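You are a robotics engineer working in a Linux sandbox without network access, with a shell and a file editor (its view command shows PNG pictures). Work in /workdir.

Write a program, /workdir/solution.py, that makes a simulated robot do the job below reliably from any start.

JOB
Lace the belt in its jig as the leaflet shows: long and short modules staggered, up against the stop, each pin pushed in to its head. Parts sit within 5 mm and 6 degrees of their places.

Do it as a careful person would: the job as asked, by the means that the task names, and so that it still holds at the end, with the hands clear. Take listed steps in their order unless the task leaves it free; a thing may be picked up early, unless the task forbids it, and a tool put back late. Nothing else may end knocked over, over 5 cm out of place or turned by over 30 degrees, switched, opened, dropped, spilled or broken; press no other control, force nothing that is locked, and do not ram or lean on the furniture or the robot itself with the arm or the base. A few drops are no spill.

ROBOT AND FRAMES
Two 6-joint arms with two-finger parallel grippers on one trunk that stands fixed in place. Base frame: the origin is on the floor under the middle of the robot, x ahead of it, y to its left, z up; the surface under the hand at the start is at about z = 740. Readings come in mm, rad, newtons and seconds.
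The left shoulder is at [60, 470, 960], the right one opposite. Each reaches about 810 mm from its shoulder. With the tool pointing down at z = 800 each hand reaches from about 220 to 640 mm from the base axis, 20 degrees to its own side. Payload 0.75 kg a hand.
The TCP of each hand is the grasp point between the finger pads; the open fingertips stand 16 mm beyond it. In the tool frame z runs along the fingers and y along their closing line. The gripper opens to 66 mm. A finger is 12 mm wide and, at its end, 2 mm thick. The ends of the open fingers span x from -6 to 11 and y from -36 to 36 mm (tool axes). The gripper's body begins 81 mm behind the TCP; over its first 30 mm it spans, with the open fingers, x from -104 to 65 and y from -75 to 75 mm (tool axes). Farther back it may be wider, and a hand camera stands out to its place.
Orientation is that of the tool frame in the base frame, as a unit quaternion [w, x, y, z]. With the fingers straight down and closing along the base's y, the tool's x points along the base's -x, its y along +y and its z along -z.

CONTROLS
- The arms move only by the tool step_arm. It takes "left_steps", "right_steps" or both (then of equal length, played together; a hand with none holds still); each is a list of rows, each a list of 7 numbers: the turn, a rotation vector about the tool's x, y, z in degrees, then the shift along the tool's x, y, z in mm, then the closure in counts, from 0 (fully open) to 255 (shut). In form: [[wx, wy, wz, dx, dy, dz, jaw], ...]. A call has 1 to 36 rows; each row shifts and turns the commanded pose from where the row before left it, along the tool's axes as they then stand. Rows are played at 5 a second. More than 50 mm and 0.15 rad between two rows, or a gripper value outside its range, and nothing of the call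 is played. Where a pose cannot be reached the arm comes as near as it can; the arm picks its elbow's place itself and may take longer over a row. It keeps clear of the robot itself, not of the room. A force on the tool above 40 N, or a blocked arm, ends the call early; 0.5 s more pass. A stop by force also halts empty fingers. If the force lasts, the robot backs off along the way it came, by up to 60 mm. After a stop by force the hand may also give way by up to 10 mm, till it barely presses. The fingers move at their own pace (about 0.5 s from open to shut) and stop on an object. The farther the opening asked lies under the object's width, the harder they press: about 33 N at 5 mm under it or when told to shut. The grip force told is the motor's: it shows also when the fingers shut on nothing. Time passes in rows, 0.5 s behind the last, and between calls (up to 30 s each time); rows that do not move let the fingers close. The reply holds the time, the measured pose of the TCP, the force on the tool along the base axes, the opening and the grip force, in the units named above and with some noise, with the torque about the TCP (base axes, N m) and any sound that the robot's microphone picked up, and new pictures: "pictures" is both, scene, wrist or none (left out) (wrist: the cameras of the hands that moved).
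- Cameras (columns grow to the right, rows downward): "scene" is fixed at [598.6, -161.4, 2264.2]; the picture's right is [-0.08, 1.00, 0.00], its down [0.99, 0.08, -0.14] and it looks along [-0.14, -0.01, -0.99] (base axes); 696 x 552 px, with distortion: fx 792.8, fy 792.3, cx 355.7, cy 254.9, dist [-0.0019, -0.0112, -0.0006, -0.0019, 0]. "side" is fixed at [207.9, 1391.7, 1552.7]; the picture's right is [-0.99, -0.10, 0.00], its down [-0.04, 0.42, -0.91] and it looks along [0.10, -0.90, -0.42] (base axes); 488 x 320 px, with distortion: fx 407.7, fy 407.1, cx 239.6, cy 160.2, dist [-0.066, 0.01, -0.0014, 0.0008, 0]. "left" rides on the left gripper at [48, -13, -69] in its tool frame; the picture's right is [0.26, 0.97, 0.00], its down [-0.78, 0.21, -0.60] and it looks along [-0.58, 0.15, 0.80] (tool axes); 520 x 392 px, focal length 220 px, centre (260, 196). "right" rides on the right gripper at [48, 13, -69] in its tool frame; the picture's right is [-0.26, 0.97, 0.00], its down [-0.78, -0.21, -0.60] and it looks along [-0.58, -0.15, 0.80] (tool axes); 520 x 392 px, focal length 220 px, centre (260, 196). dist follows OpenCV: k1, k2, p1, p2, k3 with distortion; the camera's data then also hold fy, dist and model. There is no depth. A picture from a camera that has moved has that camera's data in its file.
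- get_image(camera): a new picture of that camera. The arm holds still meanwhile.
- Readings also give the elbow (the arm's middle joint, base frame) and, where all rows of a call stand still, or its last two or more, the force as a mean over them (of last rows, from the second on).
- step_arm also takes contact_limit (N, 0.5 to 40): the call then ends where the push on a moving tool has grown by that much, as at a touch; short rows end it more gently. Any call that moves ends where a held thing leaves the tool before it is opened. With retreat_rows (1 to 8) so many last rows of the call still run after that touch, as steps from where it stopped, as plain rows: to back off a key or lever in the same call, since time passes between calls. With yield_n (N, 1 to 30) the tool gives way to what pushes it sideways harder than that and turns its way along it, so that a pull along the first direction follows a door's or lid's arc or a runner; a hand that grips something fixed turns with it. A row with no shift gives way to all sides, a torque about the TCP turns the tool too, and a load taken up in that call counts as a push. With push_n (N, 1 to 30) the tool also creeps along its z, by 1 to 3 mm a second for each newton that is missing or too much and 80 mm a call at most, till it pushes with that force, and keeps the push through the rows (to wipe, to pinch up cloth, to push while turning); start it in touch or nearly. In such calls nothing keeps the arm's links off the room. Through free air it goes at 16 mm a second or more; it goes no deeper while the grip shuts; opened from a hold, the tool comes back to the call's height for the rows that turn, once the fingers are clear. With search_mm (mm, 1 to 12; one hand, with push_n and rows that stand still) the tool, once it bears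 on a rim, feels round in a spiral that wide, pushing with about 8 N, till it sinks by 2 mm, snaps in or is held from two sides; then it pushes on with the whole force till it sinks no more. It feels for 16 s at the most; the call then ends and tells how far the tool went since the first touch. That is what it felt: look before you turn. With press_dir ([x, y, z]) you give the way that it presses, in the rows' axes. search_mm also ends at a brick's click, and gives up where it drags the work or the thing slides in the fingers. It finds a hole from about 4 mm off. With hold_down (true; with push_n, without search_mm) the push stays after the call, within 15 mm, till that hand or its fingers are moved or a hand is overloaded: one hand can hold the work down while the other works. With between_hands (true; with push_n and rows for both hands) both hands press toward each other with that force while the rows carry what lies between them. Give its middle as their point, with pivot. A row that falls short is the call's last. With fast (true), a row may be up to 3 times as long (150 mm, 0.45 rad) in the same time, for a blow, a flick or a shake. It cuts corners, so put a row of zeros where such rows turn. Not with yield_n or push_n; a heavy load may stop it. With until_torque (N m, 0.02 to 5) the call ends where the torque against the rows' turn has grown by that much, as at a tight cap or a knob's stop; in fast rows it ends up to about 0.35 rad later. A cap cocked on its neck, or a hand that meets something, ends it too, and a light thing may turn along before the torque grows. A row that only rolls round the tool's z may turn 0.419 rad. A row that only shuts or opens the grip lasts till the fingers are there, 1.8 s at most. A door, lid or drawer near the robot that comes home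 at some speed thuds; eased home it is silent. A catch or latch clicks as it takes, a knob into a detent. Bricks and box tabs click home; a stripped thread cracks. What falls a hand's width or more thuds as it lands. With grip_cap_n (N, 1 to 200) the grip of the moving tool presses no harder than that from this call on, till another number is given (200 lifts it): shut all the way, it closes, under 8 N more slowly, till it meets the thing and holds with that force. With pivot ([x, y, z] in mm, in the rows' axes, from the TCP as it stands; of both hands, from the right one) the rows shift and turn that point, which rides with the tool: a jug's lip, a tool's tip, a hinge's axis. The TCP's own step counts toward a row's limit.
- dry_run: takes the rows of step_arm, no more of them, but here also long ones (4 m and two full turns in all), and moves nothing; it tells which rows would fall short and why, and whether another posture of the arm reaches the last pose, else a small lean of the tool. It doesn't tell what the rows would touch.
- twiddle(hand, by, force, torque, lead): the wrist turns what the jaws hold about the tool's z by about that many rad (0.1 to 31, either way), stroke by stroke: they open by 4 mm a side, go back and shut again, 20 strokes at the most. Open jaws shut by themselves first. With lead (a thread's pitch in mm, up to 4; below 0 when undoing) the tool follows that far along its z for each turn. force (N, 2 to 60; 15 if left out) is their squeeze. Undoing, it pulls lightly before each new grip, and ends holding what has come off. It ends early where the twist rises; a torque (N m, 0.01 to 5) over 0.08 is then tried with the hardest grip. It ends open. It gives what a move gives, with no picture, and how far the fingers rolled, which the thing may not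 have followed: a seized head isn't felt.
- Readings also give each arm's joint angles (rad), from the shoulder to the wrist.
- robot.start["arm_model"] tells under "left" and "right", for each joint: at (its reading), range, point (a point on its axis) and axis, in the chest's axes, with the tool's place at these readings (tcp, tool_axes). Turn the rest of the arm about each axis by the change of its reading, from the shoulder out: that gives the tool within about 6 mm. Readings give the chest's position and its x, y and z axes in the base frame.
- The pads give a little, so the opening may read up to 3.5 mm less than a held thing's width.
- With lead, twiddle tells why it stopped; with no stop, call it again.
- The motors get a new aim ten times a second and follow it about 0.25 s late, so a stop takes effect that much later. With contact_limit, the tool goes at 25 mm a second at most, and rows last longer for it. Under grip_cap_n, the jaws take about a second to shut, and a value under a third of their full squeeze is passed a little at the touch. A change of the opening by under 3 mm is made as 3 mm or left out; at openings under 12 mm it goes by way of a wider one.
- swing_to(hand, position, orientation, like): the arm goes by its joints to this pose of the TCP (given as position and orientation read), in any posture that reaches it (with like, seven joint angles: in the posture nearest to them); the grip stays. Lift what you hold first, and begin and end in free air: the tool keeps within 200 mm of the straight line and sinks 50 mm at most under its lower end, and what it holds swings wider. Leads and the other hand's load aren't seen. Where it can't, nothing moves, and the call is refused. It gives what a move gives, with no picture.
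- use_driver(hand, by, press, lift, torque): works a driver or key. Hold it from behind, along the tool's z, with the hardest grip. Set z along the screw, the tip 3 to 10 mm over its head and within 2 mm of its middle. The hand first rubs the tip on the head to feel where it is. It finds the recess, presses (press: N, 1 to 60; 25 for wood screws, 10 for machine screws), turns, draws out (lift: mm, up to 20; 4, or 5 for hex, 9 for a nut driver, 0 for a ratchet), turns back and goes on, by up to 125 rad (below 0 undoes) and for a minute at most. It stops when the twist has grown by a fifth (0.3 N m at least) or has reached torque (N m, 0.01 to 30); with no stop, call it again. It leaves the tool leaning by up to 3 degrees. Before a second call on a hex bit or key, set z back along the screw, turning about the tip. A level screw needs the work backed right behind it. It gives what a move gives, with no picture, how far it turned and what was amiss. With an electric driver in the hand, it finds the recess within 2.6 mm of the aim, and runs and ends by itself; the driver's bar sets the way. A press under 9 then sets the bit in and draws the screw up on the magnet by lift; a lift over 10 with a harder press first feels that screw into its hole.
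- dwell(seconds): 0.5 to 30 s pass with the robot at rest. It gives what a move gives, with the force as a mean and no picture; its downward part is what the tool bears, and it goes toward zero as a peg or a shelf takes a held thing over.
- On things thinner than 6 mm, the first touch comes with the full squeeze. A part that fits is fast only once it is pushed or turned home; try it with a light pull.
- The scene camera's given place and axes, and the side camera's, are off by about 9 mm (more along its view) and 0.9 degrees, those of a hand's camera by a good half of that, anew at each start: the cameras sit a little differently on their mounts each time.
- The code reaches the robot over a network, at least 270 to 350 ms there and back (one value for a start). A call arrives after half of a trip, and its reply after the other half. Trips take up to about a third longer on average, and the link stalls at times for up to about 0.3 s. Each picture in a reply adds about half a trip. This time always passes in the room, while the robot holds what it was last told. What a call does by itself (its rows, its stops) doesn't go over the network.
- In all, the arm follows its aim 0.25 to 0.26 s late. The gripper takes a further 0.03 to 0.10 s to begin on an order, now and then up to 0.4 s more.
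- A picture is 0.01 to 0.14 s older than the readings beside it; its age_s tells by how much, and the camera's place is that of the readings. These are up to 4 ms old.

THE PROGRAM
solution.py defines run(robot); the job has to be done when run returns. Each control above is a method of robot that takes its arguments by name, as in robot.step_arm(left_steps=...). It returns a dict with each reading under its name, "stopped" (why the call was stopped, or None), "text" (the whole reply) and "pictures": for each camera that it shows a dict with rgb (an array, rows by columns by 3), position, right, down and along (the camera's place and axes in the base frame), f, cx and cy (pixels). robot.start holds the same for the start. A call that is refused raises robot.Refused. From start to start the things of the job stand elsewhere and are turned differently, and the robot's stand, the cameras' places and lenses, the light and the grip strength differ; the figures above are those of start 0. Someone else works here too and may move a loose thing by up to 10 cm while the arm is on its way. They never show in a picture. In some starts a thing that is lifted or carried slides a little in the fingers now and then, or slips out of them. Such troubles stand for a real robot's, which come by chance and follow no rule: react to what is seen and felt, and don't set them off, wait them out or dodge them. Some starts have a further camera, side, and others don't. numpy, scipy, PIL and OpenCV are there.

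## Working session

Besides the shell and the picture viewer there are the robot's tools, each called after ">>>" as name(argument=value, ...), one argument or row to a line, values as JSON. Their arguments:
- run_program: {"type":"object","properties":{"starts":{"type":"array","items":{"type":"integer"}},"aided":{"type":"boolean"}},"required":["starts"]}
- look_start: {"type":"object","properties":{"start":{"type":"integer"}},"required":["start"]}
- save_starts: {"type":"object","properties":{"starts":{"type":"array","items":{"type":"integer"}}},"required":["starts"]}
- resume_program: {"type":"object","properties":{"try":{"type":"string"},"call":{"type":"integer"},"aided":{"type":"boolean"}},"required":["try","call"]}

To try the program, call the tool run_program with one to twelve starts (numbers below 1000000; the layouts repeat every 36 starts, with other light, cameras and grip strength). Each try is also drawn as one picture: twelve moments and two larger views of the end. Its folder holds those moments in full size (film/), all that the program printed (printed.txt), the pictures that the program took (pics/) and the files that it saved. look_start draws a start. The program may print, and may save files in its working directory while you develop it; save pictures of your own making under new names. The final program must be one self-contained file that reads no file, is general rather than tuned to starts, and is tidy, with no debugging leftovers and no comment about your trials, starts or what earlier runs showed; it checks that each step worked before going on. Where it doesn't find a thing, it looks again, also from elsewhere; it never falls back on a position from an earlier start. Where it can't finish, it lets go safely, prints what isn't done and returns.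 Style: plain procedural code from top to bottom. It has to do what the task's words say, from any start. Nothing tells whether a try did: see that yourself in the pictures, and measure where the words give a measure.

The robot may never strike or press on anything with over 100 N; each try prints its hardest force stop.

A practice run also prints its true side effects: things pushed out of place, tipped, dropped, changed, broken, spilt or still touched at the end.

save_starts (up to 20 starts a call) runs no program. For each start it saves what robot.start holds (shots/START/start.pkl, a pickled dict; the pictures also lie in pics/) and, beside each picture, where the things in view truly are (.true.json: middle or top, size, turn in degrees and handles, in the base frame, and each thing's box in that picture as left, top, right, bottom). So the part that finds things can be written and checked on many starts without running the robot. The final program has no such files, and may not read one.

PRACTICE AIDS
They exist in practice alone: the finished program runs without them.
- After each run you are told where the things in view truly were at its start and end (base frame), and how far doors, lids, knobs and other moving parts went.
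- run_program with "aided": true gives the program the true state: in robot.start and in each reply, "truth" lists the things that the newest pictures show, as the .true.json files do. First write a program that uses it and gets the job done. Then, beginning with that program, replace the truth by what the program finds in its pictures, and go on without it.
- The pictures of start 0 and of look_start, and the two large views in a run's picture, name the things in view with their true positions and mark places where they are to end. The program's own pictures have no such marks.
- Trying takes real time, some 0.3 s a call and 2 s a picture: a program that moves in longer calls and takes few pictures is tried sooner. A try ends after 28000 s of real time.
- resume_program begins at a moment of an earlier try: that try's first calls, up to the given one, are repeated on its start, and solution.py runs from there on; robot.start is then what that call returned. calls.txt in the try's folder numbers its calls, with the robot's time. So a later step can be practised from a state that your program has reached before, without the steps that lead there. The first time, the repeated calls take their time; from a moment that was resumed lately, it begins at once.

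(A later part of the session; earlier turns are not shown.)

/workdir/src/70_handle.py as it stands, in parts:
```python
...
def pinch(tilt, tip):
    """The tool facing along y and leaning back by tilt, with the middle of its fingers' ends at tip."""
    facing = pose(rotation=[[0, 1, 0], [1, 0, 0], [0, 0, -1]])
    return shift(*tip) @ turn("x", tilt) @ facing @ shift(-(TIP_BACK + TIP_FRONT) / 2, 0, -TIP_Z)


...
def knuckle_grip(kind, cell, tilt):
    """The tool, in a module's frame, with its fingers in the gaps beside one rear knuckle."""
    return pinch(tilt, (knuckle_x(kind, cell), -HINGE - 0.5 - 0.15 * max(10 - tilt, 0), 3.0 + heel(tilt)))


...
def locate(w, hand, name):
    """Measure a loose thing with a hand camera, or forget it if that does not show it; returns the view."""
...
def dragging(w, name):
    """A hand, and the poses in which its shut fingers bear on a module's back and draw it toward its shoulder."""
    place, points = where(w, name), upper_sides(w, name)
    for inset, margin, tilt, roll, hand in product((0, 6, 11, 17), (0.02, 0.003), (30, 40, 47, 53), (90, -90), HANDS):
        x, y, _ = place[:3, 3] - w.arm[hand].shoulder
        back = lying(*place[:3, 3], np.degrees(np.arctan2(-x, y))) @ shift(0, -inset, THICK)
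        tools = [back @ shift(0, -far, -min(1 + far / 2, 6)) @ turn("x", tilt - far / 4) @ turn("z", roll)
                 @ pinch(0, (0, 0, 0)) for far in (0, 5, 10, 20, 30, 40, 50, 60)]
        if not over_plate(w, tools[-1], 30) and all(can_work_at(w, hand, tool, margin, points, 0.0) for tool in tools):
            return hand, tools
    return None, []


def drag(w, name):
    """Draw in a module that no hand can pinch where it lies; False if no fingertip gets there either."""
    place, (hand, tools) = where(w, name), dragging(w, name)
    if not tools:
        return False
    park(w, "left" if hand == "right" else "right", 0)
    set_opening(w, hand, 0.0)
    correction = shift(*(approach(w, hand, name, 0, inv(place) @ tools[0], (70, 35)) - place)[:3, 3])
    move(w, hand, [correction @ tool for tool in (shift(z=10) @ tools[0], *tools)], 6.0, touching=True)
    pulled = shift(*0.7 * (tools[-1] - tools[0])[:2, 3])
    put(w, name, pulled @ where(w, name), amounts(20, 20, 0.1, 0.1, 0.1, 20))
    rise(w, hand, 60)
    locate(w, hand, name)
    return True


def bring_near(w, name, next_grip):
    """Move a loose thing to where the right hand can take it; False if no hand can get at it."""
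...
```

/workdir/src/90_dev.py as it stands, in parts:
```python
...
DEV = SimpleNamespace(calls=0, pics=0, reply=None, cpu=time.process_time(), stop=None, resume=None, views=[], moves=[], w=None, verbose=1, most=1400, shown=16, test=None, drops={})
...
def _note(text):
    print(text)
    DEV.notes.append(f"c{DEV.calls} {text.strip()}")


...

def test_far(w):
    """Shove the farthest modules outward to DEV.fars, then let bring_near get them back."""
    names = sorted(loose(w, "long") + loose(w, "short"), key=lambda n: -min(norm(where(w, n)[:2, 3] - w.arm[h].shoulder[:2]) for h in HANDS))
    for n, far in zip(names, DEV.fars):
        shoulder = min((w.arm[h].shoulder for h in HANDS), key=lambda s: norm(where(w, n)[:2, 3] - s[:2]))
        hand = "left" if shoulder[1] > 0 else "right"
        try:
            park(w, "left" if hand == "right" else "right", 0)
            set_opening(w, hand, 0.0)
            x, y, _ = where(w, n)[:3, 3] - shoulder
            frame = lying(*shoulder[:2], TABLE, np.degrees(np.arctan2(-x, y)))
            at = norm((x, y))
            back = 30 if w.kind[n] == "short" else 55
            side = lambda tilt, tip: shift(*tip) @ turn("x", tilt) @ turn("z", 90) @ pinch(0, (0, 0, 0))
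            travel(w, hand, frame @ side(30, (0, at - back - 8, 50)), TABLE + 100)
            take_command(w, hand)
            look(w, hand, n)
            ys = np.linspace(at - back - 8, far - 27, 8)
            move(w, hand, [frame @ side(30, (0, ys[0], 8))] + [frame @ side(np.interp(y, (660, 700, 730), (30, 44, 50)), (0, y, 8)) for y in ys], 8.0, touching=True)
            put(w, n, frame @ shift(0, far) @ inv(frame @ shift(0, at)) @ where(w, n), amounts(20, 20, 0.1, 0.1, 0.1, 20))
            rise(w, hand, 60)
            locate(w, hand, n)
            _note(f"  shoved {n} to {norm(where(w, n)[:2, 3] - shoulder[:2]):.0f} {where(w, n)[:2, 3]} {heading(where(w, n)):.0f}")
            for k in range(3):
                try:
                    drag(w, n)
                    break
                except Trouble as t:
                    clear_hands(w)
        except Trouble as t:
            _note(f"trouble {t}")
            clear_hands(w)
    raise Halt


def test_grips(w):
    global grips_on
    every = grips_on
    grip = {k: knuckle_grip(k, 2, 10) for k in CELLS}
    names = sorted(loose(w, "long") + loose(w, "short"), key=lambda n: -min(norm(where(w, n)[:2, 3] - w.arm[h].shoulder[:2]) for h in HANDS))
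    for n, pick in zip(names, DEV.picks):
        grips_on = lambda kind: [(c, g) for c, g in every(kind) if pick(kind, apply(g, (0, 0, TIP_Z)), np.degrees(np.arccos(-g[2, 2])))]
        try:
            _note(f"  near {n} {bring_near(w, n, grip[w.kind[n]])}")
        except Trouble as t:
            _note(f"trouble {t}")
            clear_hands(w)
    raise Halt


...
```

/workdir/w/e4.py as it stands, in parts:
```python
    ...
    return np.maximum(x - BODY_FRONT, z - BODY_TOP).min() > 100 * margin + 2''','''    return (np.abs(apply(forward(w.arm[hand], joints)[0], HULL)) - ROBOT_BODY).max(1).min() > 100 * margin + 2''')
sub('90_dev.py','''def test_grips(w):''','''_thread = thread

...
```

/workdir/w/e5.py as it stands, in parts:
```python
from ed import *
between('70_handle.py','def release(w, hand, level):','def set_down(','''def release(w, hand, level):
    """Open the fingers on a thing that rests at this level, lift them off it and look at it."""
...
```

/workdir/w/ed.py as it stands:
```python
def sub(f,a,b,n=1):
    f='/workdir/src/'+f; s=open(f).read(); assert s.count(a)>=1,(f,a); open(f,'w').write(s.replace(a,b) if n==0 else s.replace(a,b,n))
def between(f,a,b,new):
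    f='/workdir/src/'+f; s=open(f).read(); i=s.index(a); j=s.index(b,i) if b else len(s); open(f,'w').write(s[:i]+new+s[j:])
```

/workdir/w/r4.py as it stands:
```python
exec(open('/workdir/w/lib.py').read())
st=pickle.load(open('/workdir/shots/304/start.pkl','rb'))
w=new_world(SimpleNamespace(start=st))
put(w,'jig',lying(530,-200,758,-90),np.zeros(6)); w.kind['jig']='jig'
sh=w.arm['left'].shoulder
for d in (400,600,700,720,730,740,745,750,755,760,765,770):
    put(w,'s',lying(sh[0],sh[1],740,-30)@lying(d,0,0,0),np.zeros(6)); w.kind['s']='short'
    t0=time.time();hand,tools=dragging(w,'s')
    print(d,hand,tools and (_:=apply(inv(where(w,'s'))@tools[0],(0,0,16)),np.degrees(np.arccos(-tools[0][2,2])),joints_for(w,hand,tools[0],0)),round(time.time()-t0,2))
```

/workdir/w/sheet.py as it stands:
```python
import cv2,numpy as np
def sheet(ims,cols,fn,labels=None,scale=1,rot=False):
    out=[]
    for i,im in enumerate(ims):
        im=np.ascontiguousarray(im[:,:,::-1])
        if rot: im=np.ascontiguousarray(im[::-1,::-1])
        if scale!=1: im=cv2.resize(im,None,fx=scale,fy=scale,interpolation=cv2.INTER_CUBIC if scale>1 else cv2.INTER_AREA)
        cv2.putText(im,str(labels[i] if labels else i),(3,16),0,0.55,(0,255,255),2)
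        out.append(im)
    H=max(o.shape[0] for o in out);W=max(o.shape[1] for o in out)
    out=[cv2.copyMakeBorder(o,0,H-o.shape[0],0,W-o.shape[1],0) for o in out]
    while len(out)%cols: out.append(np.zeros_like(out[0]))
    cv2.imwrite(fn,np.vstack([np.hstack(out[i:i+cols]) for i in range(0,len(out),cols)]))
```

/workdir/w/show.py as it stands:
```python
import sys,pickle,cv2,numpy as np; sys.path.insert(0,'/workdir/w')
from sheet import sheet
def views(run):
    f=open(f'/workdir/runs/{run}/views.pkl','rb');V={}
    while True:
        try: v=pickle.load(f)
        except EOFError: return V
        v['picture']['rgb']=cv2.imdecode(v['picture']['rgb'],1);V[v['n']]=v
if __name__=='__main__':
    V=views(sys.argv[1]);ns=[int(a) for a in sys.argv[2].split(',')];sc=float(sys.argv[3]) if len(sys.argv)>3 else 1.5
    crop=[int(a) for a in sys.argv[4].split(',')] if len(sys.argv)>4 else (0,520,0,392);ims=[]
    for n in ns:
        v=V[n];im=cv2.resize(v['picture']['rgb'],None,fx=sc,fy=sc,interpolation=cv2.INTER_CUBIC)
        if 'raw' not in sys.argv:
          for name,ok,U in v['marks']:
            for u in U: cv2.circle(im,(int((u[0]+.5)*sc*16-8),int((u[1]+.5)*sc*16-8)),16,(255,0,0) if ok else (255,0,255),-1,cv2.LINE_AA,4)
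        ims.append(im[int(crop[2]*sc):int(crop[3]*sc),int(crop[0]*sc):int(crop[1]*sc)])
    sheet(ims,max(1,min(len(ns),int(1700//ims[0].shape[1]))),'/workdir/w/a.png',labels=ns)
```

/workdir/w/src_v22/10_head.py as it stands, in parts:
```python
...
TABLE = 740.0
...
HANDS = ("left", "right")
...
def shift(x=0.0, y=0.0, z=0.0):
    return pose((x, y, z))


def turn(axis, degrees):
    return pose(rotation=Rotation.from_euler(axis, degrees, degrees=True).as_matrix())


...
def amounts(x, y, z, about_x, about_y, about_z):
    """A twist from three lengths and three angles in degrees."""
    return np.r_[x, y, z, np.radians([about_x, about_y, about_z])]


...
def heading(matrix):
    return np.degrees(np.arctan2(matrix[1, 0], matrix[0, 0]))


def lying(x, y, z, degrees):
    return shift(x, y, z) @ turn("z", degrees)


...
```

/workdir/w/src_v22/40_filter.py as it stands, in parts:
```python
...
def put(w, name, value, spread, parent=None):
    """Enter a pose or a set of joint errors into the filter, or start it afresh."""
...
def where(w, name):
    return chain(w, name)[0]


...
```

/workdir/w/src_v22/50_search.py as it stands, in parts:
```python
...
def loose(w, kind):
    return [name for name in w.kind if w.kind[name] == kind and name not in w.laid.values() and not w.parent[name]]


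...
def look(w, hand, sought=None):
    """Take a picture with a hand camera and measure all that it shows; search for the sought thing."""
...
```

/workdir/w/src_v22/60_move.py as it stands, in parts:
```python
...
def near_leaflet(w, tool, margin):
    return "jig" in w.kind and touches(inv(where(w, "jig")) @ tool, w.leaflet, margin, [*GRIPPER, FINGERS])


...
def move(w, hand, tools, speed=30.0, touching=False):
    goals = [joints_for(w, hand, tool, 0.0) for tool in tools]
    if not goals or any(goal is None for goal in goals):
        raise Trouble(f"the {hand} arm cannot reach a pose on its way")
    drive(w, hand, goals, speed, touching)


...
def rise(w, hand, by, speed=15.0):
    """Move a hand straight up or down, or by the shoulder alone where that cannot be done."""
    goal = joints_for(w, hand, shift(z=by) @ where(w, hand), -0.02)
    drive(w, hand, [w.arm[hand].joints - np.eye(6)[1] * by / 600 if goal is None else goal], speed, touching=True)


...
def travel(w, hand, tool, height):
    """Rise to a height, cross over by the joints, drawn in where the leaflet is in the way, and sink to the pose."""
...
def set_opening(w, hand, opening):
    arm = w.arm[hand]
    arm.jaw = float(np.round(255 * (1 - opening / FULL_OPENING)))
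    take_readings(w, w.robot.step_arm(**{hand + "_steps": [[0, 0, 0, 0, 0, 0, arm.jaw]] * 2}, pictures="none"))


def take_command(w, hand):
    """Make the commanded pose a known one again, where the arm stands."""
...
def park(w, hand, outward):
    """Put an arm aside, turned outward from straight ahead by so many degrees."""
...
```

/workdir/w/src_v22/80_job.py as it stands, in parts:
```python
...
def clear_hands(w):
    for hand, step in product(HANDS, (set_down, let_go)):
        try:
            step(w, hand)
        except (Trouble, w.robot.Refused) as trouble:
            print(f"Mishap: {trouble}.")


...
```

```bash
cd /workdir && grep -A16 "shoved" runs/058_start16/log.txt | cut -c1-170 | head -40; grep -A14 "shoved short 4" runs/058_start19/log.txt | cut -c1-170; python w/show.py 058_start16 6,7,8 1.0
```

```text
  shoved short 4 to 758 [ 678.1   31.5] -177
  approach left short 4 tip [14.4 -9.2 13. ] tilt 53 close 141
    drive c56 way [  2.7   4.1  15.9 -12.9 -80.3  11.3] miss [  1.3   7.7  10.9 -16.8  -3.4  17.8] F [1.9, -1.1, -1.3]
  look 6 c58 l locate/approach short 4 at [ 678.2   31.3  740. ] -176.8 slope 0.0 o=0.0 | s4=100
    drive c59 way [ -0.8  61.1 -26.7  10.6 -54.  -10. ] miss [  0.1  -1.8  -3.1  12.4   9.  -14.2] F [0.7, 0.7, 0.1]
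  look 7 c60 l locate/approach short 4 at [ 678.1   31.6  740. ] -176.9 slope 0.0 o=0.0 | s4=100
    drive c62 way [  0.  -22.9  25.3   1.1  41.2  -1.1] miss [ -0.4  -0.6   3.4 -18.9   1.7  19.2] F [0.5, 0.0, -0.4]
    drive c63 way [   0.  -114.7   10.6    5.2  104.    -5.8] miss [ 0.3  2.7  1.3 -2.6 -7.8  0.2] F [1.8, -2.0, -0.2]
  spot short 4 True [ 677.8   32.8  740.    -0.     0.  -177. ]
  look 8 c64 l locate/drag short 4 at [ 677.8   32.8  740. ] -177.0 slope 0.0 o=0.0 | s4=100
  drag short 4 True [ 678.1   31.5] -177: [ 677.8   32.8  740. ] -177 by 1
    drive c66 way [ -0.   72.2  13.9  -1.6 -86.    1.7] miss [  2.2   1.2  -3.2 -13.7   0.3  18.6] F [0.1, -0.2, -0.5]
  look 9 c68 l test_far/get_bearings short 5 at [ 496.6   55.4  740. ] -62.8 slope 0.0 o=0.0 | s5=96 l2=100 jig=66 s4=94
    drive c71 way [  -0.1   77.5 -114.9   -3.1  -45.1    2.9] miss [ -0.6  -2.8   2.6  26.5   2.8 -24.1] F [0.5, -0.3, -0.5]
    drive c72 way [  -0.  -125.9   40.6   -2.5   85.3    2.6] miss [  0.1   0.1   4.7  23.6  -2.6 -21.6] F [0.3, -0.1, -0.4]
  spot short 5 True [621.2 -28.6 740.   -0.   -0.  -37.4]
  look 10 c73 l locate/test_far short 5 at [621.2 -28.6 740. ] -37.4 slope 0.0 o=0.0 | s5=76
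  shoved short 5 to 751 [621.2 -28.6] -37
  approach left short 5 tip [-6.1 -1.4 13. ] tilt 53 close -4
    drive c75 way [   0.   182.1 -201.8   -7.  -122.2    0. ] miss [ -4.4  -1.8   3.   12.4   2.7 -13.5] F [-0.2, 0.3, -0.1]
  spot short 5 True [621.4 -29.  740.   -0.   -0.  -37.4]
  look 11 c77 l locate/approach short 5 at [621.4 -29.  740. ] -37.4 slope 0.0 o=0.0 | s5=75 s4!26
    drive c78 way [  4.9  72.6 -22.9  -7.5 -53.9  15.4] miss [ 1.4 -3.   4.2 -7.1  2.9  5.3] F [-2.3, 0.2, -0.1]
  spot short 5 True [621.9 -27.7 740.    0.   -0.  -37.5]
  look 12 c79 l locate/approach short 5 at [621.9 -27.7 740. ] -37.5 slope 0.0 o=0.0 | s5=75 s4=66
    drive c81 way [  0.  -23.3  26.2   0.6  40.7  -0.5] miss [ 0.2  5.2 -4.5 -6.6 10.   5.6] F [-0.4, 1.4, -1.2]
    drive c82 way [   0.  -114.5   12.1    2.   102.3   -2.2] miss [ 0.4 -0.5  2.4  6.3  1.3 -9.3] F [-0.1, 1.0, -0.5]
  spot short 5 True [621.7 -27.6 740.    0.   -0.  -37.9]
  look 13 c83 l locate/drag short 5 at [621.7 -27.6 740. ] -37.9 slope 0.0 o=0.0 | s4=95 s5=75
  drag short 5 True [621.2 -28.6] -37: [621.7 -27.6 740. ] -38 by 1
  shoved short 4 to 754 [ 656.7    9.2] -40
  approach left short 4 tip [-16.9  -2.6  13. ] tilt 47 close 3
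    drive c73 way [   0.   181.8 -212.1    4.2 -103.2    0. ] miss [ 0.8 -4.2 10.2 -4.3 -7.3  7.3] F [1.6, -0.7, 0.5]
  look 11 c75 l locate/approach short 4 at [ 656.7    8.6  740. ] -40.7 slope -0.0 o=0.0 | s4=80
    drive c76 way [ -1.5  68.4 -18.5  14.9 -49.9 -18.5] miss [ 0.8 -2.4  1.8 -0.7 -0.2  1.5] F [1.1, -2.0, -0.4]
  look 12 c77 l locate/approach short 4 at [ 656.6    8.5  740. ] -40.7 slope 0.0 o=0.0 | s4=82
    drive c79 way [  0.  -19.8  22.1   0.7  41.4  -0.6] miss [-0.1  1.9  4.  -7.1 -0.7  1.7] F [-2.4, 2.8, -0.2]
    drive c80 way [   0.  -107.     0.9    1.7  106.1   -2.1] miss [-0.2  3.5  2.1  0.8 -2.5 -6.9] F [2.3, -2.8, -0.3]
  spot short 4 True [646.3  15.  740.    0.   -0.  -37.3]
  look 13 c81 l locate/drag short 4 at [ 646.3   15.   740. ] -37.3 slope 0.0 o=0.0 | s4=80
  drag short 4 True [ 656.7    9.2] -40: [ 646.3   15.   740. ] -37 by 12
```

View /workdir/w/a.png

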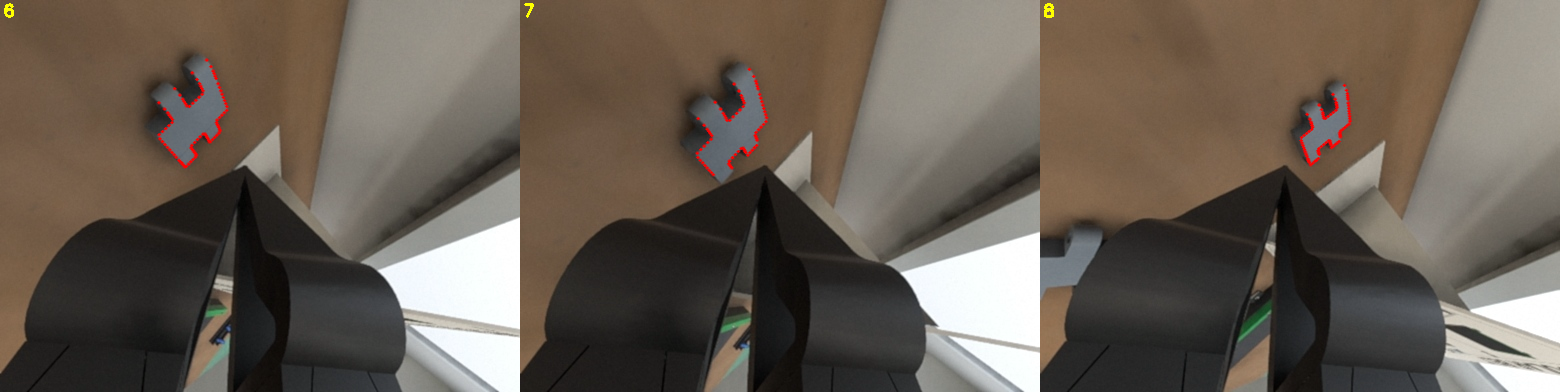

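```bash
cd /workdir/w && python - <<'E'
from ed import *
sub('70_handle.py','''        tools = [back @ shift(0, -far, -min(1 + far / 2, 6)) @ turn("x", tilt - far / 4) @ turn("z", roll)
                 @ pinch(0, (0, 0, 0)) for far in (0, 5, 10, 20, 30, 40, 50, 60)]''','''        tools = [back @ shift(0, -far, -min(1.6 * far, 8)) @ turn("x", tilt - far / 4) @ turn("z", roll)
                 @ pinch(0, (0, 0, 0)) for far in (0, 5, 15, 30, 45, 60)]''')
sub('70_handle.py','''    move(w, hand, [correction @ tool for tool in (shift(z=10) @ tools[0], *tools)], 6.0, touching=True)
''','''    move(w, hand, [correction @ shift(z=8) @ tools[0]], 8.0)
    for part in (tools[:2], tools[2:]):
        move(w, hand, [correction @ tool for tool in part], 4.0, touching=True)
''')
sub('90_dev.py','''            ys = np.linspace''','''            if near_leaflet(w, frame @ side(45, (0, far, 8)), 30.0):
                continue
            ys = np.linspace''')
E
cd .. && ./build.sh 'DEV.shown=12; DEV.verbose=2; DEV.test=test_far; DEV.fars=(760,755)'; awk 'length>120' src/[1-8]*.py; python w/r4.py
```

```text
2091 solution.py
400 None [] 0.13
600 left (array([-0. , -1.8, 14. ]), np.float64(29.999999999999993), array([ 0.53,  0.8 ,  1.44, -0.01,  0.38, -1.56])) 0.03
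700 left (array([-0. , -1.8, 14. ]), np.float64(39.99999999999999), array([ 0.53,  1.07,  0.95, -0.01,  0.42, -1.56])) 0.04
720 left (array([ 0. , -1.8, 14. ]), np.float64(39.99999999999999), array([ 0.53,  1.17,  0.75, -0.01,  0.52, -1.56])) 0.03
730 left (array([ 0. , -1.8, 14. ]), np.float64(46.99999999999999), array([ 0.53,  1.16,  0.84, -0.01,  0.32, -1.56])) 0.03
740 left (array([ 0. , -1.8, 14. ]), np.float64(46.99999999999999), array([ 0.53,  1.22,  0.72, -0.01,  0.38, -1.56])) 0.05
745 left (array([-6. , -1.8, 14. ]), np.float64(46.99999999999999), array([ 0.53,  1.21,  0.73, -0.01,  0.38, -1.56])) 0.1
750 left (array([-11. ,  -1.8,  14. ]), np.float64(46.99999999999999), array([ 0.53,  1.21,  0.73, -0.01,  0.38, -1.56])) 0.14
755 left (array([-17. ,  -1.8,  14. ]), np.float64(46.99999999999999), array([ 0.53,  1.2 ,  0.75, -0.01,  0.37, -1.56])) 0.18
760 None [] 0.17
765 None [] 0.11
770 None [] 0.07
```

>>> run_program(
  starts=[19,16,33],
  aided=true,
)

```text
start 19: the program ran to its end; ended at 194 s after 69 calls; force stops 0; side effects: none; picture: runs/059_start19/film.png
truly, at the start (base frame, mm): long belt module middle [279.0, 216.0, 747.0], turned -104.0 degrees; short belt module middle [241.0, 94.0, 747.0], turned -86.0 degrees; long belt module middle [249.0, -11.0, 747.0], turned -96.0 degrees; short belt module middle [362.0, 228.0, 747.0], turned -93.0 degrees; hinge pin middle [369.0, -532.0, 759.0], turned -123.0 degrees; long belt module middle [370.0, 122.0, 747.0], turned 95.0 degrees; short belt module middle [413.0, -21.0, 747.0], turned -78.0 degrees; hinge pin middle [401.0, -552.0, 759.0], turned -123.0 degrees; long belt module middle [464.0, 194.0, 747.0], turned -116.0 degrees; short belt module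 middle [666.0, 129.0, 747.0], turned -59.0 degrees; hinge pin middle [433.0, -573.0, 759.0], turned -123.0 degrees; long belt module middle [512.0, 5.0, 747.0], turned -94.0 degrees; short belt module middle [605.0, 47.0, 747.0], turned 107.0 degrees; hinge pin middle [465.0, -594.0, 759.0], turned -123.0 degrees
truly, at the end (base frame, mm): long belt module middle [279.0, 216.0, 747.0], turned -104.0 degrees; short belt module middle [241.0, 94.0, 747.0], turned -86.0 degrees; long belt module middle [249.0, -11.0, 747.0], turned -96.0 degrees; short belt module middle [362.0, 228.0, 747.0], turned -93.0 degrees; hinge pin middle [369.0, -532.0, 759.0], turned -123.0 degrees; long belt module middle [370.0, 122.0, 747.0], turned 95.0 degrees; short belt module middle [413.0, -21.0, 747.0], turned -78.0 degrees; hinge pin middle [401.0, -552.0, 759.0], turned -123.0 degrees; long belt module middle [464.0, 194.0, 747.0], turned -116.0 degrees; short belt module middle [663.0, 128.0, 747.0], turned -59.0 degrees; hinge pin middle [433.0, -573.0, 759.0], turned -123.0 degrees; long belt module middle [512.0, 5.0, 747.0], turned -94.0 degrees; short belt module middle [646.0, -9.0, 747.0], turned 109.0 degrees; hinge pin middle [465.0, -594.0, 759.0], turned -123.0 degrees; pin rest middle [418.0, -560.0, 750.0], turned -123.0 degrees; belt leaflet middle [737.0, -260.0, 873.0], turned -79.0 degrees
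NOTES
  c53 shoved short 5 to 733 [ 699.6  113. ] -58
  c65 drag short 5 True [ 699.6  113. ] -58: [ 655.8  134.7  740. ] -59 by 49
  2
OUTS {}
END calls 69 pics 9 real 133s cpu 36s laid 0 laced 0 zero [ 35.4   3.7  -2.9 -61.6   7.5 -72.4] [ -0.3   2.8   0.6 -35.   55.7 -25.2]

start 16: the program ran to its end; ended at 206 s after 70 calls; force stops 0; side effects: none; picture: runs/059_start16/film.png
truly, at the start (base frame, mm): long belt module middle [280.0, 147.0, 747.0], turned -92.0 degrees; short belt module middle [265.0, 30.0, 747.0], turned -81.0 degrees; long belt module middle [261.0, -78.0, 747.0], turned -87.0 degrees; short belt module middle [358.0, 140.0, 747.0], turned -100.0 degrees; hinge pin middle [412.0, -630.0, 759.0], turned -103.0 degrees; long belt module middle [371.0, 33.0, 747.0], turned -100.0 degrees; short belt module middle [373.0, -123.0, 747.0], turned 150.0 degrees; hinge pin middle [449.0, -638.0, 759.0], turned -103.0 degrees; long belt module middle [478.0, 155.0, 747.0], turned 1.0 degrees; short belt module middle [498.0, 54.0, 747.0], turned -64.0 degrees; hinge pin middle [486.0, -647.0, 759.0], turned -103.0 degrees; long belt module middle [480.0, -96.0, 747.0], turned 101.0 degrees; short belt module middle [621.0, 69.0, 747.0], turned 27.0 degrees; hinge pin middle [523.0, -656.0, 759.0], turned -103.0 degrees
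truly, at the end (base frame, mm): long belt module middle [280.0, 147.0, 747.0], turned -92.0 degrees; short belt module middle [265.0, 30.0, 747.0], turned -81.0 degrees; long belt module middle [261.0, -78.0, 747.0], turned -87.0 degrees; short belt module middle [358.0, 140.0, 747.0], turned -100.0 degrees; hinge pin middle [412.0, -630.0, 759.0], turned -103.0 degrees; long belt module middle [371.0, 33.0, 747.0], turned -100.0 degrees; short belt module middle [373.0, -123.0, 747.0], turned 150.0 degrees; hinge pin middle [449.0, -638.0, 759.0], turned -103.0 degrees; long belt module middle [478.0, 155.0, 747.0], turned 1.0 degrees; short belt module middle [498.0, 54.0, 747.0], turned -64.0 degrees; hinge pin middle [486.0, -647.0, 759.0], turned -103.0 degrees; long belt module middle [480.0, -96.0, 747.0], turned 101.0 degrees; short belt module middle [631.0, 58.0, 747.0], turned 0.0 degrees; hinge pin middle [523.0, -656.0, 759.0], turned -103.0 degrees; pin rest middle [468.0, -640.0, 750.0], turned -103.0 degrees; belt leaflet middle [662.0, -268.0, 873.0], turned -92.0 degrees
NOTES
  c54 shoved short 4 to 755 [ 674.8   31.9] -180
  c66 drag short 4 True [ 674.8   31.9] -180: [ 632.5   60.5  740. ] -179 by 51
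  2
OUTS {}
END calls 70 pics 9 real 132s cpu 36s laid 0 laced 0 zero [ -8.2   1.3  -0.3  10.  -14.9  -6.3] [-13.4   2.9  -8.8  30.3  16.4   5.6]

start 33: the program ran to its end; ended at 194 s after 68 calls; force stops 0; side effects: none; picture: runs/059_start33/film.png
truly, at the start (base frame, mm): long belt module middle [300.0, 332.0, 747.0], turned 124.0 degrees; short belt module middle [347.0, 234.0, 747.0], turned 91.0 degrees; long belt module middle [255.0, 42.0, 747.0], turned -80.0 degrees; short belt module middle [437.0, 293.0, 747.0], turned 105.0 degrees; hinge pin middle [418.0, -596.0, 759.0], turned -52.0 degrees; long belt module middle [377.0, 133.0, 747.0], turned -72.0 degrees; short belt module middle [334.0, 3.0, 747.0], turned -92.0 degrees; hinge pin middle [448.0, -573.0, 759.0], turned -52.0 degrees; long belt module middle [543.0, 218.0, 747.0], turned 94.0 degrees; short belt module middle [515.0, 108.0, 747.0], turned -69.0 degrees; hinge pin middle [479.0, -550.0, 759.0], turned -52.0 degrees; long belt module middle [505.0, 16.0, 747.0], turned 173.0 degrees; short belt module middle [647.0, 89.0, 747.0], turned -57.0 degrees; hinge pin middle [509.0, -526.0, 759.0], turned -52.0 degrees; pin rest middle [461.0, -559.0, 750.0], turned -52.0 degrees; roll middle [340.0, -980.0, 750.0], turned -40.0 degrees
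truly, at the end (base frame, mm): long belt module middle [300.0, 332.0, 747.0], turned 124.0 degrees; short belt module middle [347.0, 234.0, 747.0], turned 91.0 degrees; long belt module middle [255.0, 42.0, 747.0], turned -80.0 degrees; short belt module middle [437.0, 293.0, 747.0], turned 105.0 degrees; hinge pin middle [418.0, -596.0, 759.0], turned -52.0 degrees; long belt module middle [377.0, 133.0, 747.0], turned -72.0 degrees; short belt module middle [334.0, 3.0, 747.0], turned -92.0 degrees; hinge pin middle [448.0, -573.0, 759.0], turned -52.0 degrees; long belt module middle [543.0, 218.0, 747.0], turned 94.0 degrees; short belt module middle [515.0, 108.0, 747.0], turned -69.0 degrees; hinge pin middle [479.0, -550.0, 759.0], turned -52.0 degrees; long belt module middle [542.0, -46.0, 747.0], turned 146.0 degrees; short belt module middle [647.0, 89.0, 747.0], turned -57.0 degrees; hinge pin middle [509.0, -526.0, 759.0], turned -52.0 degrees; pin rest middle [461.0, -559.0, 750.0], turned -52.0 degrees; belt leaflet middle [736.0, -209.0, 873.0], turned -97.0 degrees
NOTES
  c57 shoved long 3 to 741 [561.6 -75.7] -46
  c68 drag long 3 True [561.6 -75.7] -46: [541.3 -43.6 740. ] -34 by 38
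  2
OUTS {}
END calls 68 pics 9 real 130s cpu 35s laid 0 laced 0 zero [-30.9  -3.2   0.7  82.1  11.9   4. ] [  1.8  -2.    8.3 -23.6   0.3 -79.7]
```

```bash
cd /workdir/w && python - <<'E'
from ed import *
between('90_dev.py','def test_far(w):','def test_grips','''def test_far(w):
    """Shove the farthest modules outward to DEV.fars, then let bring_near get them back."""
    names = sorted(loose(w, "long") + loose(w, "short"), key=lambda n: -min(norm(where(w, n)[:2, 3] - w.arm[h].shoulder[:2]) for h in HANDS))
    for n, far in zip(names, DEV.fars):
        shoulder = min((w.arm[h].shoulder for h in HANDS), key=lambda s: norm(where(w, n)[:2, 3] - s[:2]))
        hand = "left" if shoulder[1] > 0 else "right"
        try:
            x, y, _ = where(w, n)[:3, 3] - shoulder
            frame = lying(*shoulder[:2], TABLE, np.degrees(np.arctan2(-x, y)))
            for roll in (90, -90):
                side = lambda tilt, tip: shift(*tip) @ turn("x", tilt) @ turn("z", roll) @ pinch(0, (0, 0, 0))
                if not near_leaflet(w, frame @ side(45, (0, far - 20, 8)), 12.0):
                    break
            else:
                continue
            park(w, "left" if hand == "right" else "right", 0)
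            set_opening(w, hand, 0.0)
            at = norm((x, y))
            back = 30 if w.kind[n] == "short" else 55
            travel(w, hand, frame @ side(30, (0, at - back - 8, 50)), TABLE + 100)
            take_command(w, hand)
            look(w, hand, n)
            x, y, _ = where(w, n)[:3, 3] - shoulder
            frame, at = lying(*shoulder[:2], TABLE, np.degrees(np.arctan2(-x, y))), norm((x, y))
            ys = np.linspace(at - back - 8, far - 24, 8)
            move(w, hand, [frame @ side(30, (0, ys[0], 8))] + [frame @ side(np.interp(y, (660, 700, 730), (30, 44, 50)), (0, y, 8)) for y in ys], 8.0, touching=True)
            put(w, n, frame @ shift(0, far) @ inv(frame @ shift(0, at)) @ where(w, n), amounts(20, 20, 0.1, 0.1, 0.1, 20))
            rise(w, hand, 60)
            locate(w, hand, n)
            _note(f"  shoved {n} to {norm(where(w, n)[:2, 3] - shoulder[:2]):.0f} {where(w, n)[:2, 3]} {heading(where(w, n)):.0f}")
            grip = knuckle_grip(w.kind[n], 2, 10)
            for k in range(5):
                try:
                    if not bring_near(w, n, grip) or norm(where(w, n)[:2, 3] - w.arm["right"].shoulder[:2]) < 660:
                        break
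                except Trouble as t:
                    clear_hands(w)
            _note(f"  now {n} {where(w, n)[:2, 3]} after {k + 1}")
        except Trouble as t:
            clear_hands(w)
    raise Halt


''')
E
cd .. && ./build.sh 'DEV.shown=12; DEV.verbose=2; DEV.test=test_far; DEV.fars=(752,748)'
```

```text
2097 solution.py
```

>>> run_program(
  starts=[19,17,0,26],
  aided=true,
)

```text
start 19: the program ran to its end; ended at 293 s after 105 calls; force stops 0; side effects: none; picture: runs/060_start19/film.png
truly, at the start (base frame, mm): long belt module middle [279.0, 216.0, 747.0], turned -104.0 degrees; short belt module middle [241.0, 94.0, 747.0], turned -86.0 degrees; long belt module middle [249.0, -11.0, 747.0], turned -96.0 degrees; short belt module middle [362.0, 228.0, 747.0], turned -93.0 degrees; hinge pin middle [369.0, -532.0, 759.0], turned -123.0 degrees; long belt module middle [370.0, 122.0, 747.0], turned 95.0 degrees; short belt module middle [413.0, -21.0, 747.0], turned -78.0 degrees; hinge pin middle [401.0, -552.0, 759.0], turned -123.0 degrees; long belt module middle [464.0, 194.0, 747.0], turned -116.0 degrees; short belt module middle [666.0, 129.0, 747.0], turned -59.0 degrees; hinge pin middle [433.0, -573.0, 759.0], turned -123.0 degrees; long belt module middle [512.0, 5.0, 747.0], turned -94.0 degrees; short belt module middle [605.0, 47.0, 747.0], turned 107.0 degrees; hinge pin middle [465.0, -594.0, 759.0], turned -123.0 degrees
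truly, at the end (base frame, mm): long belt module middle [279.0, 216.0, 747.0], turned -104.0 degrees; short belt module middle [241.0, 94.0, 747.0], turned -86.0 degrees; long belt module middle [249.0, -11.0, 747.0], turned -96.0 degrees; short belt module middle [362.0, 228.0, 747.0], turned -93.0 degrees; hinge pin middle [369.0, -532.0, 759.0], turned -123.0 degrees; long belt module middle [370.0, 122.0, 747.0], turned 95.0 degrees; short belt module middle [413.0, -21.0, 747.0], turned -78.0 degrees; hinge pin middle [401.0, -552.0, 759.0], turned -123.0 degrees; long belt module middle [464.0, 194.0, 747.0], turned -116.0 degrees; short belt module middle [326.0, 35.0, 747.0], turned -150.0 degrees; hinge pin middle [433.0, -573.0, 759.0], turned -123.0 degrees; long belt module middle [512.0, 5.0, 747.0], turned -94.0 degrees; short belt module middle [658.0, 2.0, 747.0], turned 138.0 degrees; hinge pin middle [465.0, -594.0, 759.0], turned -123.0 degrees; pin rest middle [418.0, -560.0, 750.0], turned -123.0 degrees; belt leaflet middle [737.0, -260.0, 873.0], turned -79.0 degrees
NOTES
  c53 shoved short 5 to 752 [ 717.9  107. ] -29
  c65 drag short 5 True [ 717.9  107. ] -29: [ 717.6  105.4  740. ] -29 by 2
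  c77 drag short 5 True [ 717.6  105.4] -29: [ 707.1  112.5  740. ] -26 by 13
  c96 now short 5 [ 318.7   39.8] after 3
  c105 shoved short 4 to 749 [ 649.8    8.3] -41
  c105 now short 4 [ 649.8    8.3] after 1
  6
OUTS {}
END calls 105 pics 19 real 197s cpu 47s laid 0 laced 0 zero [ 42.5  14.3 -19.  -59.4  14.1 -50. ] [  5.1  -3.4  10.9 -49.2  51.9  -7.5]

start 17: the program ran to its end; ended at 218 s after 67 calls; force stops 0; side effects: none; picture: runs/060_start17/film.png
truly, at the start (base frame, mm): long belt module middle [346.0, 143.0, 747.0], turned -112.0 degrees; short belt module middle [288.0, 44.0, 747.0], turned 82.0 degrees; long belt module middle [256.0, -89.0, 747.0], turned -105.0 degrees; short belt module middle [507.0, 238.0, 747.0], turned 168.0 degrees; hinge pin middle [409.0, -669.0, 759.0], turned -68.0 degrees; long belt module middle [384.0, 2.0, 747.0], turned -91.0 degrees; short belt module middle [375.0, -113.0, 747.0], turned -79.0 degrees; hinge pin middle [445.0, -654.0, 759.0], turned -68.0 degrees; long belt module middle [505.0, 110.0, 747.0], turned -86.0 degrees; short belt module middle [457.0, 15.0, 747.0], turned -86.0 degrees; hinge pin middle [480.0, -639.0, 759.0], turned -68.0 degrees; long belt module middle [479.0, -87.0, 747.0], turned 88.0 degrees; short belt module middle [607.0, -109.0, 747.0], turned 19.0 degrees; hinge pin middle [515.0, -625.0, 759.0], turned -68.0 degrees
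truly, at the end (base frame, mm): long belt module middle [346.0, 143.0, 747.0], turned -112.0 degrees; short belt module middle [288.0, 44.0, 747.0], turned 82.0 degrees; long belt module middle [256.0, -89.0, 747.0], turned -105.0 degrees; short belt module middle [507.0, 238.0, 747.0], turned 168.0 degrees; hinge pin middle [409.0, -669.0, 759.0], turned -68.0 degrees; long belt module middle [384.0, 2.0, 747.0], turned -91.0 degrees; short belt module middle [375.0, -113.0, 747.0], turned -79.0 degrees; hinge pin middle [445.0, -654.0, 759.0], turned -68.0 degrees; long belt module middle [505.0, 110.0, 747.0], turned -86.0 degrees; short belt module middle [559.0, -48.0, 747.0], turned 9.0 degrees; hinge pin middle [480.0, -639.0, 759.0], turned -68.0 degrees; long belt module middle [480.0, -98.0, 747.0], turned 83.0 degrees; short belt module middle [687.0, -55.0, 747.0], turned 33.0 degrees; hinge pin middle [515.0, -625.0, 759.0], turned -68.0 degrees; pin rest middle [460.0, -644.0, 750.0], turned -68.0 degrees; belt leaflet middle [766.0, -366.0, 873.0], turned -87.0 degrees
NOTES
  c53 shoved short 1 to 753 [695.4 -65.9] -148
  c53 now short 1 [695.4 -65.9] after 1
  c64 MISHAP short 5 is not where it was
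  3
OUTS {}
END calls 67 pics 7 real 154s cpu 37s laid 0 laced 0 zero [ 24.    6.9  -8.7 -66.8  -7.7 -54.6] [ 12.2   9.5 -16.6 -45.9  14.1 -33.9]

start 0: the program ran to its end; ended at 216 s after 67 calls; force stops 0; side effects: none; picture: runs/060_start0/film.png
truly, at the start (base frame, mm): long belt module middle [292.0, 177.0, 747.0], turned -100.0 degrees; short belt module middle [278.0, 17.0, 747.0], turned -76.0 degrees; long belt module middle [254.0, -96.0, 747.0], turned 103.0 degrees; short belt module middle [416.0, 138.0, 747.0], turned -148.0 degrees; hinge pin middle [299.0, -652.0, 759.0], turned -97.0 degrees; long belt module middle [377.0, 36.0, 747.0], turned -85.0 degrees; short belt module middle [342.0, -60.0, 747.0], turned -89.0 degrees; hinge pin middle [336.0, -656.0, 759.0], turned -97.0 degrees; long belt module middle [536.0, 189.0, 747.0], turned -103.0 degrees; short belt module middle [501.0, 40.0, 747.0], turned -103.0 degrees; hinge pin middle [374.0, -660.0, 759.0], turned -97.0 degrees; long belt module middle [470.0, -79.0, 747.0], turned -170.0 degrees; short belt module middle [588.0, -22.0, 747.0], turned -98.0 degrees; hinge pin middle [412.0, -665.0, 759.0], turned -97.0 degrees
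truly, at the end (base frame, mm): long belt module middle [292.0, 177.0, 747.0], turned -100.0 degrees; short belt module middle [278.0, 17.0, 747.0], turned -76.0 degrees; long belt module middle [254.0, -96.0, 747.0], turned 103.0 degrees; short belt module middle [416.0, 138.0, 747.0], turned -148.0 degrees; hinge pin middle [299.0, -652.0, 759.0], turned -97.0 degrees; long belt module middle [377.0, 36.0, 747.0], turned -85.0 degrees; short belt module middle [342.0, -60.0, 747.0], turned -89.0 degrees; hinge pin middle [336.0, -656.0, 759.0], turned -97.0 degrees; long belt module middle [536.0, 189.0, 747.0], turned -103.0 degrees; short belt module middle [558.0, -71.0, 747.0], turned 177.0 degrees; hinge pin middle [374.0, -660.0, 759.0], turned -97.0 degrees; long belt module middle [478.0, -71.0, 747.0], turned -170.0 degrees; short belt module middle [637.0, 12.0, 747.0], turned -109.0 degrees; hinge pin middle [412.0, -665.0, 759.0], turned -97.0 degrees; pin rest middle [355.0, -655.0, 750.0], turned -97.0 degrees; belt leaflet middle [733.0, -330.0, 873.0], turned -102.0 degrees
NOTES
  c53 shoved short 5 to 752 [ 636.3   13.3] -109
  c53 now short 5 [ 636.3   13.3] after 1
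  c64 MISHAP short 3 is not where it was
  3
OUTS {}
END calls 67 pics 7 real 149s cpu 37s laid 0 laced 0 zero [ -7.    6.8 -11.9  32.3  27.3  58.7] [ -3.7  -2.1   7.5 -14.4  17.8 -31.2]

start 26: the program ran to its end; ended at 322 s after 106 calls; force stops 0; side effects: none; picture: runs/060_start26/film.png
truly, at the start (base frame, mm): long belt module middle [249.0, 138.0, 747.0], turned -83.0 degrees; short belt module middle [278.0, 19.0, 747.0], turned -101.0 degrees; long belt module middle [281.0, -92.0, 747.0], turned -104.0 degrees; short belt module middle [334.0, 186.0, 747.0], turned -111.0 degrees; hinge pin middle [409.0, -662.0, 759.0], turned -70.0 degrees; long belt module middle [364.0, 28.0, 747.0], turned -88.0 degrees; short belt module middle [418.0, -108.0, 747.0], turned -98.0 degrees; hinge pin middle [445.0, -650.0, 759.0], turned -70.0 degrees; long belt module middle [498.0, 136.0, 747.0], turned -167.0 degrees; short belt module middle [482.0, -5.0, 747.0], turned 122.0 degrees; hinge pin middle [480.0, -637.0, 759.0], turned -70.0 degrees; long belt module middle [571.0, -116.0, 747.0], turned 2.0 degrees; short belt module middle [573.0, 0.0, 747.0], turned -84.0 degrees; hinge pin middle [516.0, -624.0, 759.0], turned -70.0 degrees
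truly, at the end (base frame, mm): long belt module middle [249.0, 138.0, 747.0], turned -83.0 degrees; short belt module middle [278.0, 19.0, 747.0], turned -101.0 degrees; long belt module middle [281.0, -92.0, 747.0], turned -104.0 degrees; short belt module middle [334.0, 186.0, 747.0], turned -111.0 degrees; hinge pin middle [409.0, -662.0, 759.0], turned -70.0 degrees; long belt module middle [364.0, 28.0, 747.0], turned -88.0 degrees; short belt module middle [418.0, -108.0, 747.0], turned -98.0 degrees; hinge pin middle [445.0, -650.0, 759.0], turned -70.0 degrees; long belt module middle [498.0, 136.0, 747.0], turned -167.0 degrees; short belt module middle [458.0, 0.0, 747.0], turned 121.0 degrees; hinge pin middle [480.0, -637.0, 759.0], turned -70.0 degrees; long belt module middle [571.0, -116.0, 747.0], turned 2.0 degrees; short belt module middle [517.0, -58.0, 747.0], turned -60.0 degrees; hinge pin middle [516.0, -624.0, 759.0], turned -70.0 degrees; pin rest middle [461.0, -641.0, 750.0], turned -70.0 degrees; belt leaflet middle [757.0, -309.0, 873.0], turned -85.0 degrees
NOTES
  c54 shoved short 5 to 756 [620.6 -37.9] -57
  c76 now short 5 [520.1 -60.4] after 1
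  c85 shoved short 3 to 748 [ 559.7   86.5] -26
  c106 now short 3 [461.8  -2.3] after 1
  4
OUTS {}
END calls 106 pics 19 real 205s cpu 40s laid 0 laced 0 zero [ -7.6  -3.    3.5  10.  -12.1 -50.9] [  4.8   5.   -7.5  -7.2 -24.   10.9]
```

```bash
cd /workdir/w && python - <<'E'
from ed import *
sub('70_handle.py','(30, 40, 47, 53)','(30, 40, 46, 52)')
sub('70_handle.py','-min(1.6 * far, 8)','-min(1.8 * far, 7)')
sub('70_handle.py','for far in (0, 5, 15, 30, 45, 60)','for far in (0, 4, 15, 30, 45, 60)')
sub('90_dev.py','''                    if not bring_near(w, n, grip) or norm(where(w, n)[:2, 3] - w.arm["right"].shoulder[:2]) < 660:''','''                    if not drag(w, n) or norm(where(w, n)[:2, 3] - shoulder[:2]) < 730:''')
E
cd .. && ./build.sh 'DEV.shown=12; DEV.verbose=2; DEV.test=test_far; DEV.fars=(749,747)'; python w/r4.py | tail -9
```

```text
2097 solution.py
720 left (array([ 0. , -1.8, 14. ]), np.float64(39.99999999999999), array([ 0.53,  1.17,  0.75, -0.01,  0.52, -1.56])) 0.04
730 left (array([-0. , -1.8, 14. ]), np.float64(45.99999999999999), array([ 0.53,  1.17,  0.81, -0.01,  0.36, -1.56])) 0.04
740 left (array([ 0. , -1.8, 14. ]), np.float64(51.99999999999999), array([ 0.53,  1.18,  0.84, -0.02,  0.21, -1.55])) 0.04
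745 left (array([-0. , -1.8, 14. ]), np.float64(51.99999999999999), array([ 0.53,  1.21,  0.79, -0.01,  0.24, -1.56])) 0.06
750 left (array([-6. , -1.8, 14. ]), np.float64(51.99999999999999), array([ 0.53,  1.2 ,  0.8 , -0.01,  0.23, -1.56])) 0.09
755 left (array([-11. ,  -1.8,  14. ]), np.float64(51.99999999999999), array([ 0.53,  1.2 ,  0.8 , -0.01,  0.23, -1.56])) 0.12
760 left (array([-17. ,  -1.8,  14. ]), np.float64(51.99999999999999), array([ 0.53,  1.2 ,  0.81, -0.02,  0.23, -1.55])) 0.12
765 None [] 0.1
770 None [] 0.08
```

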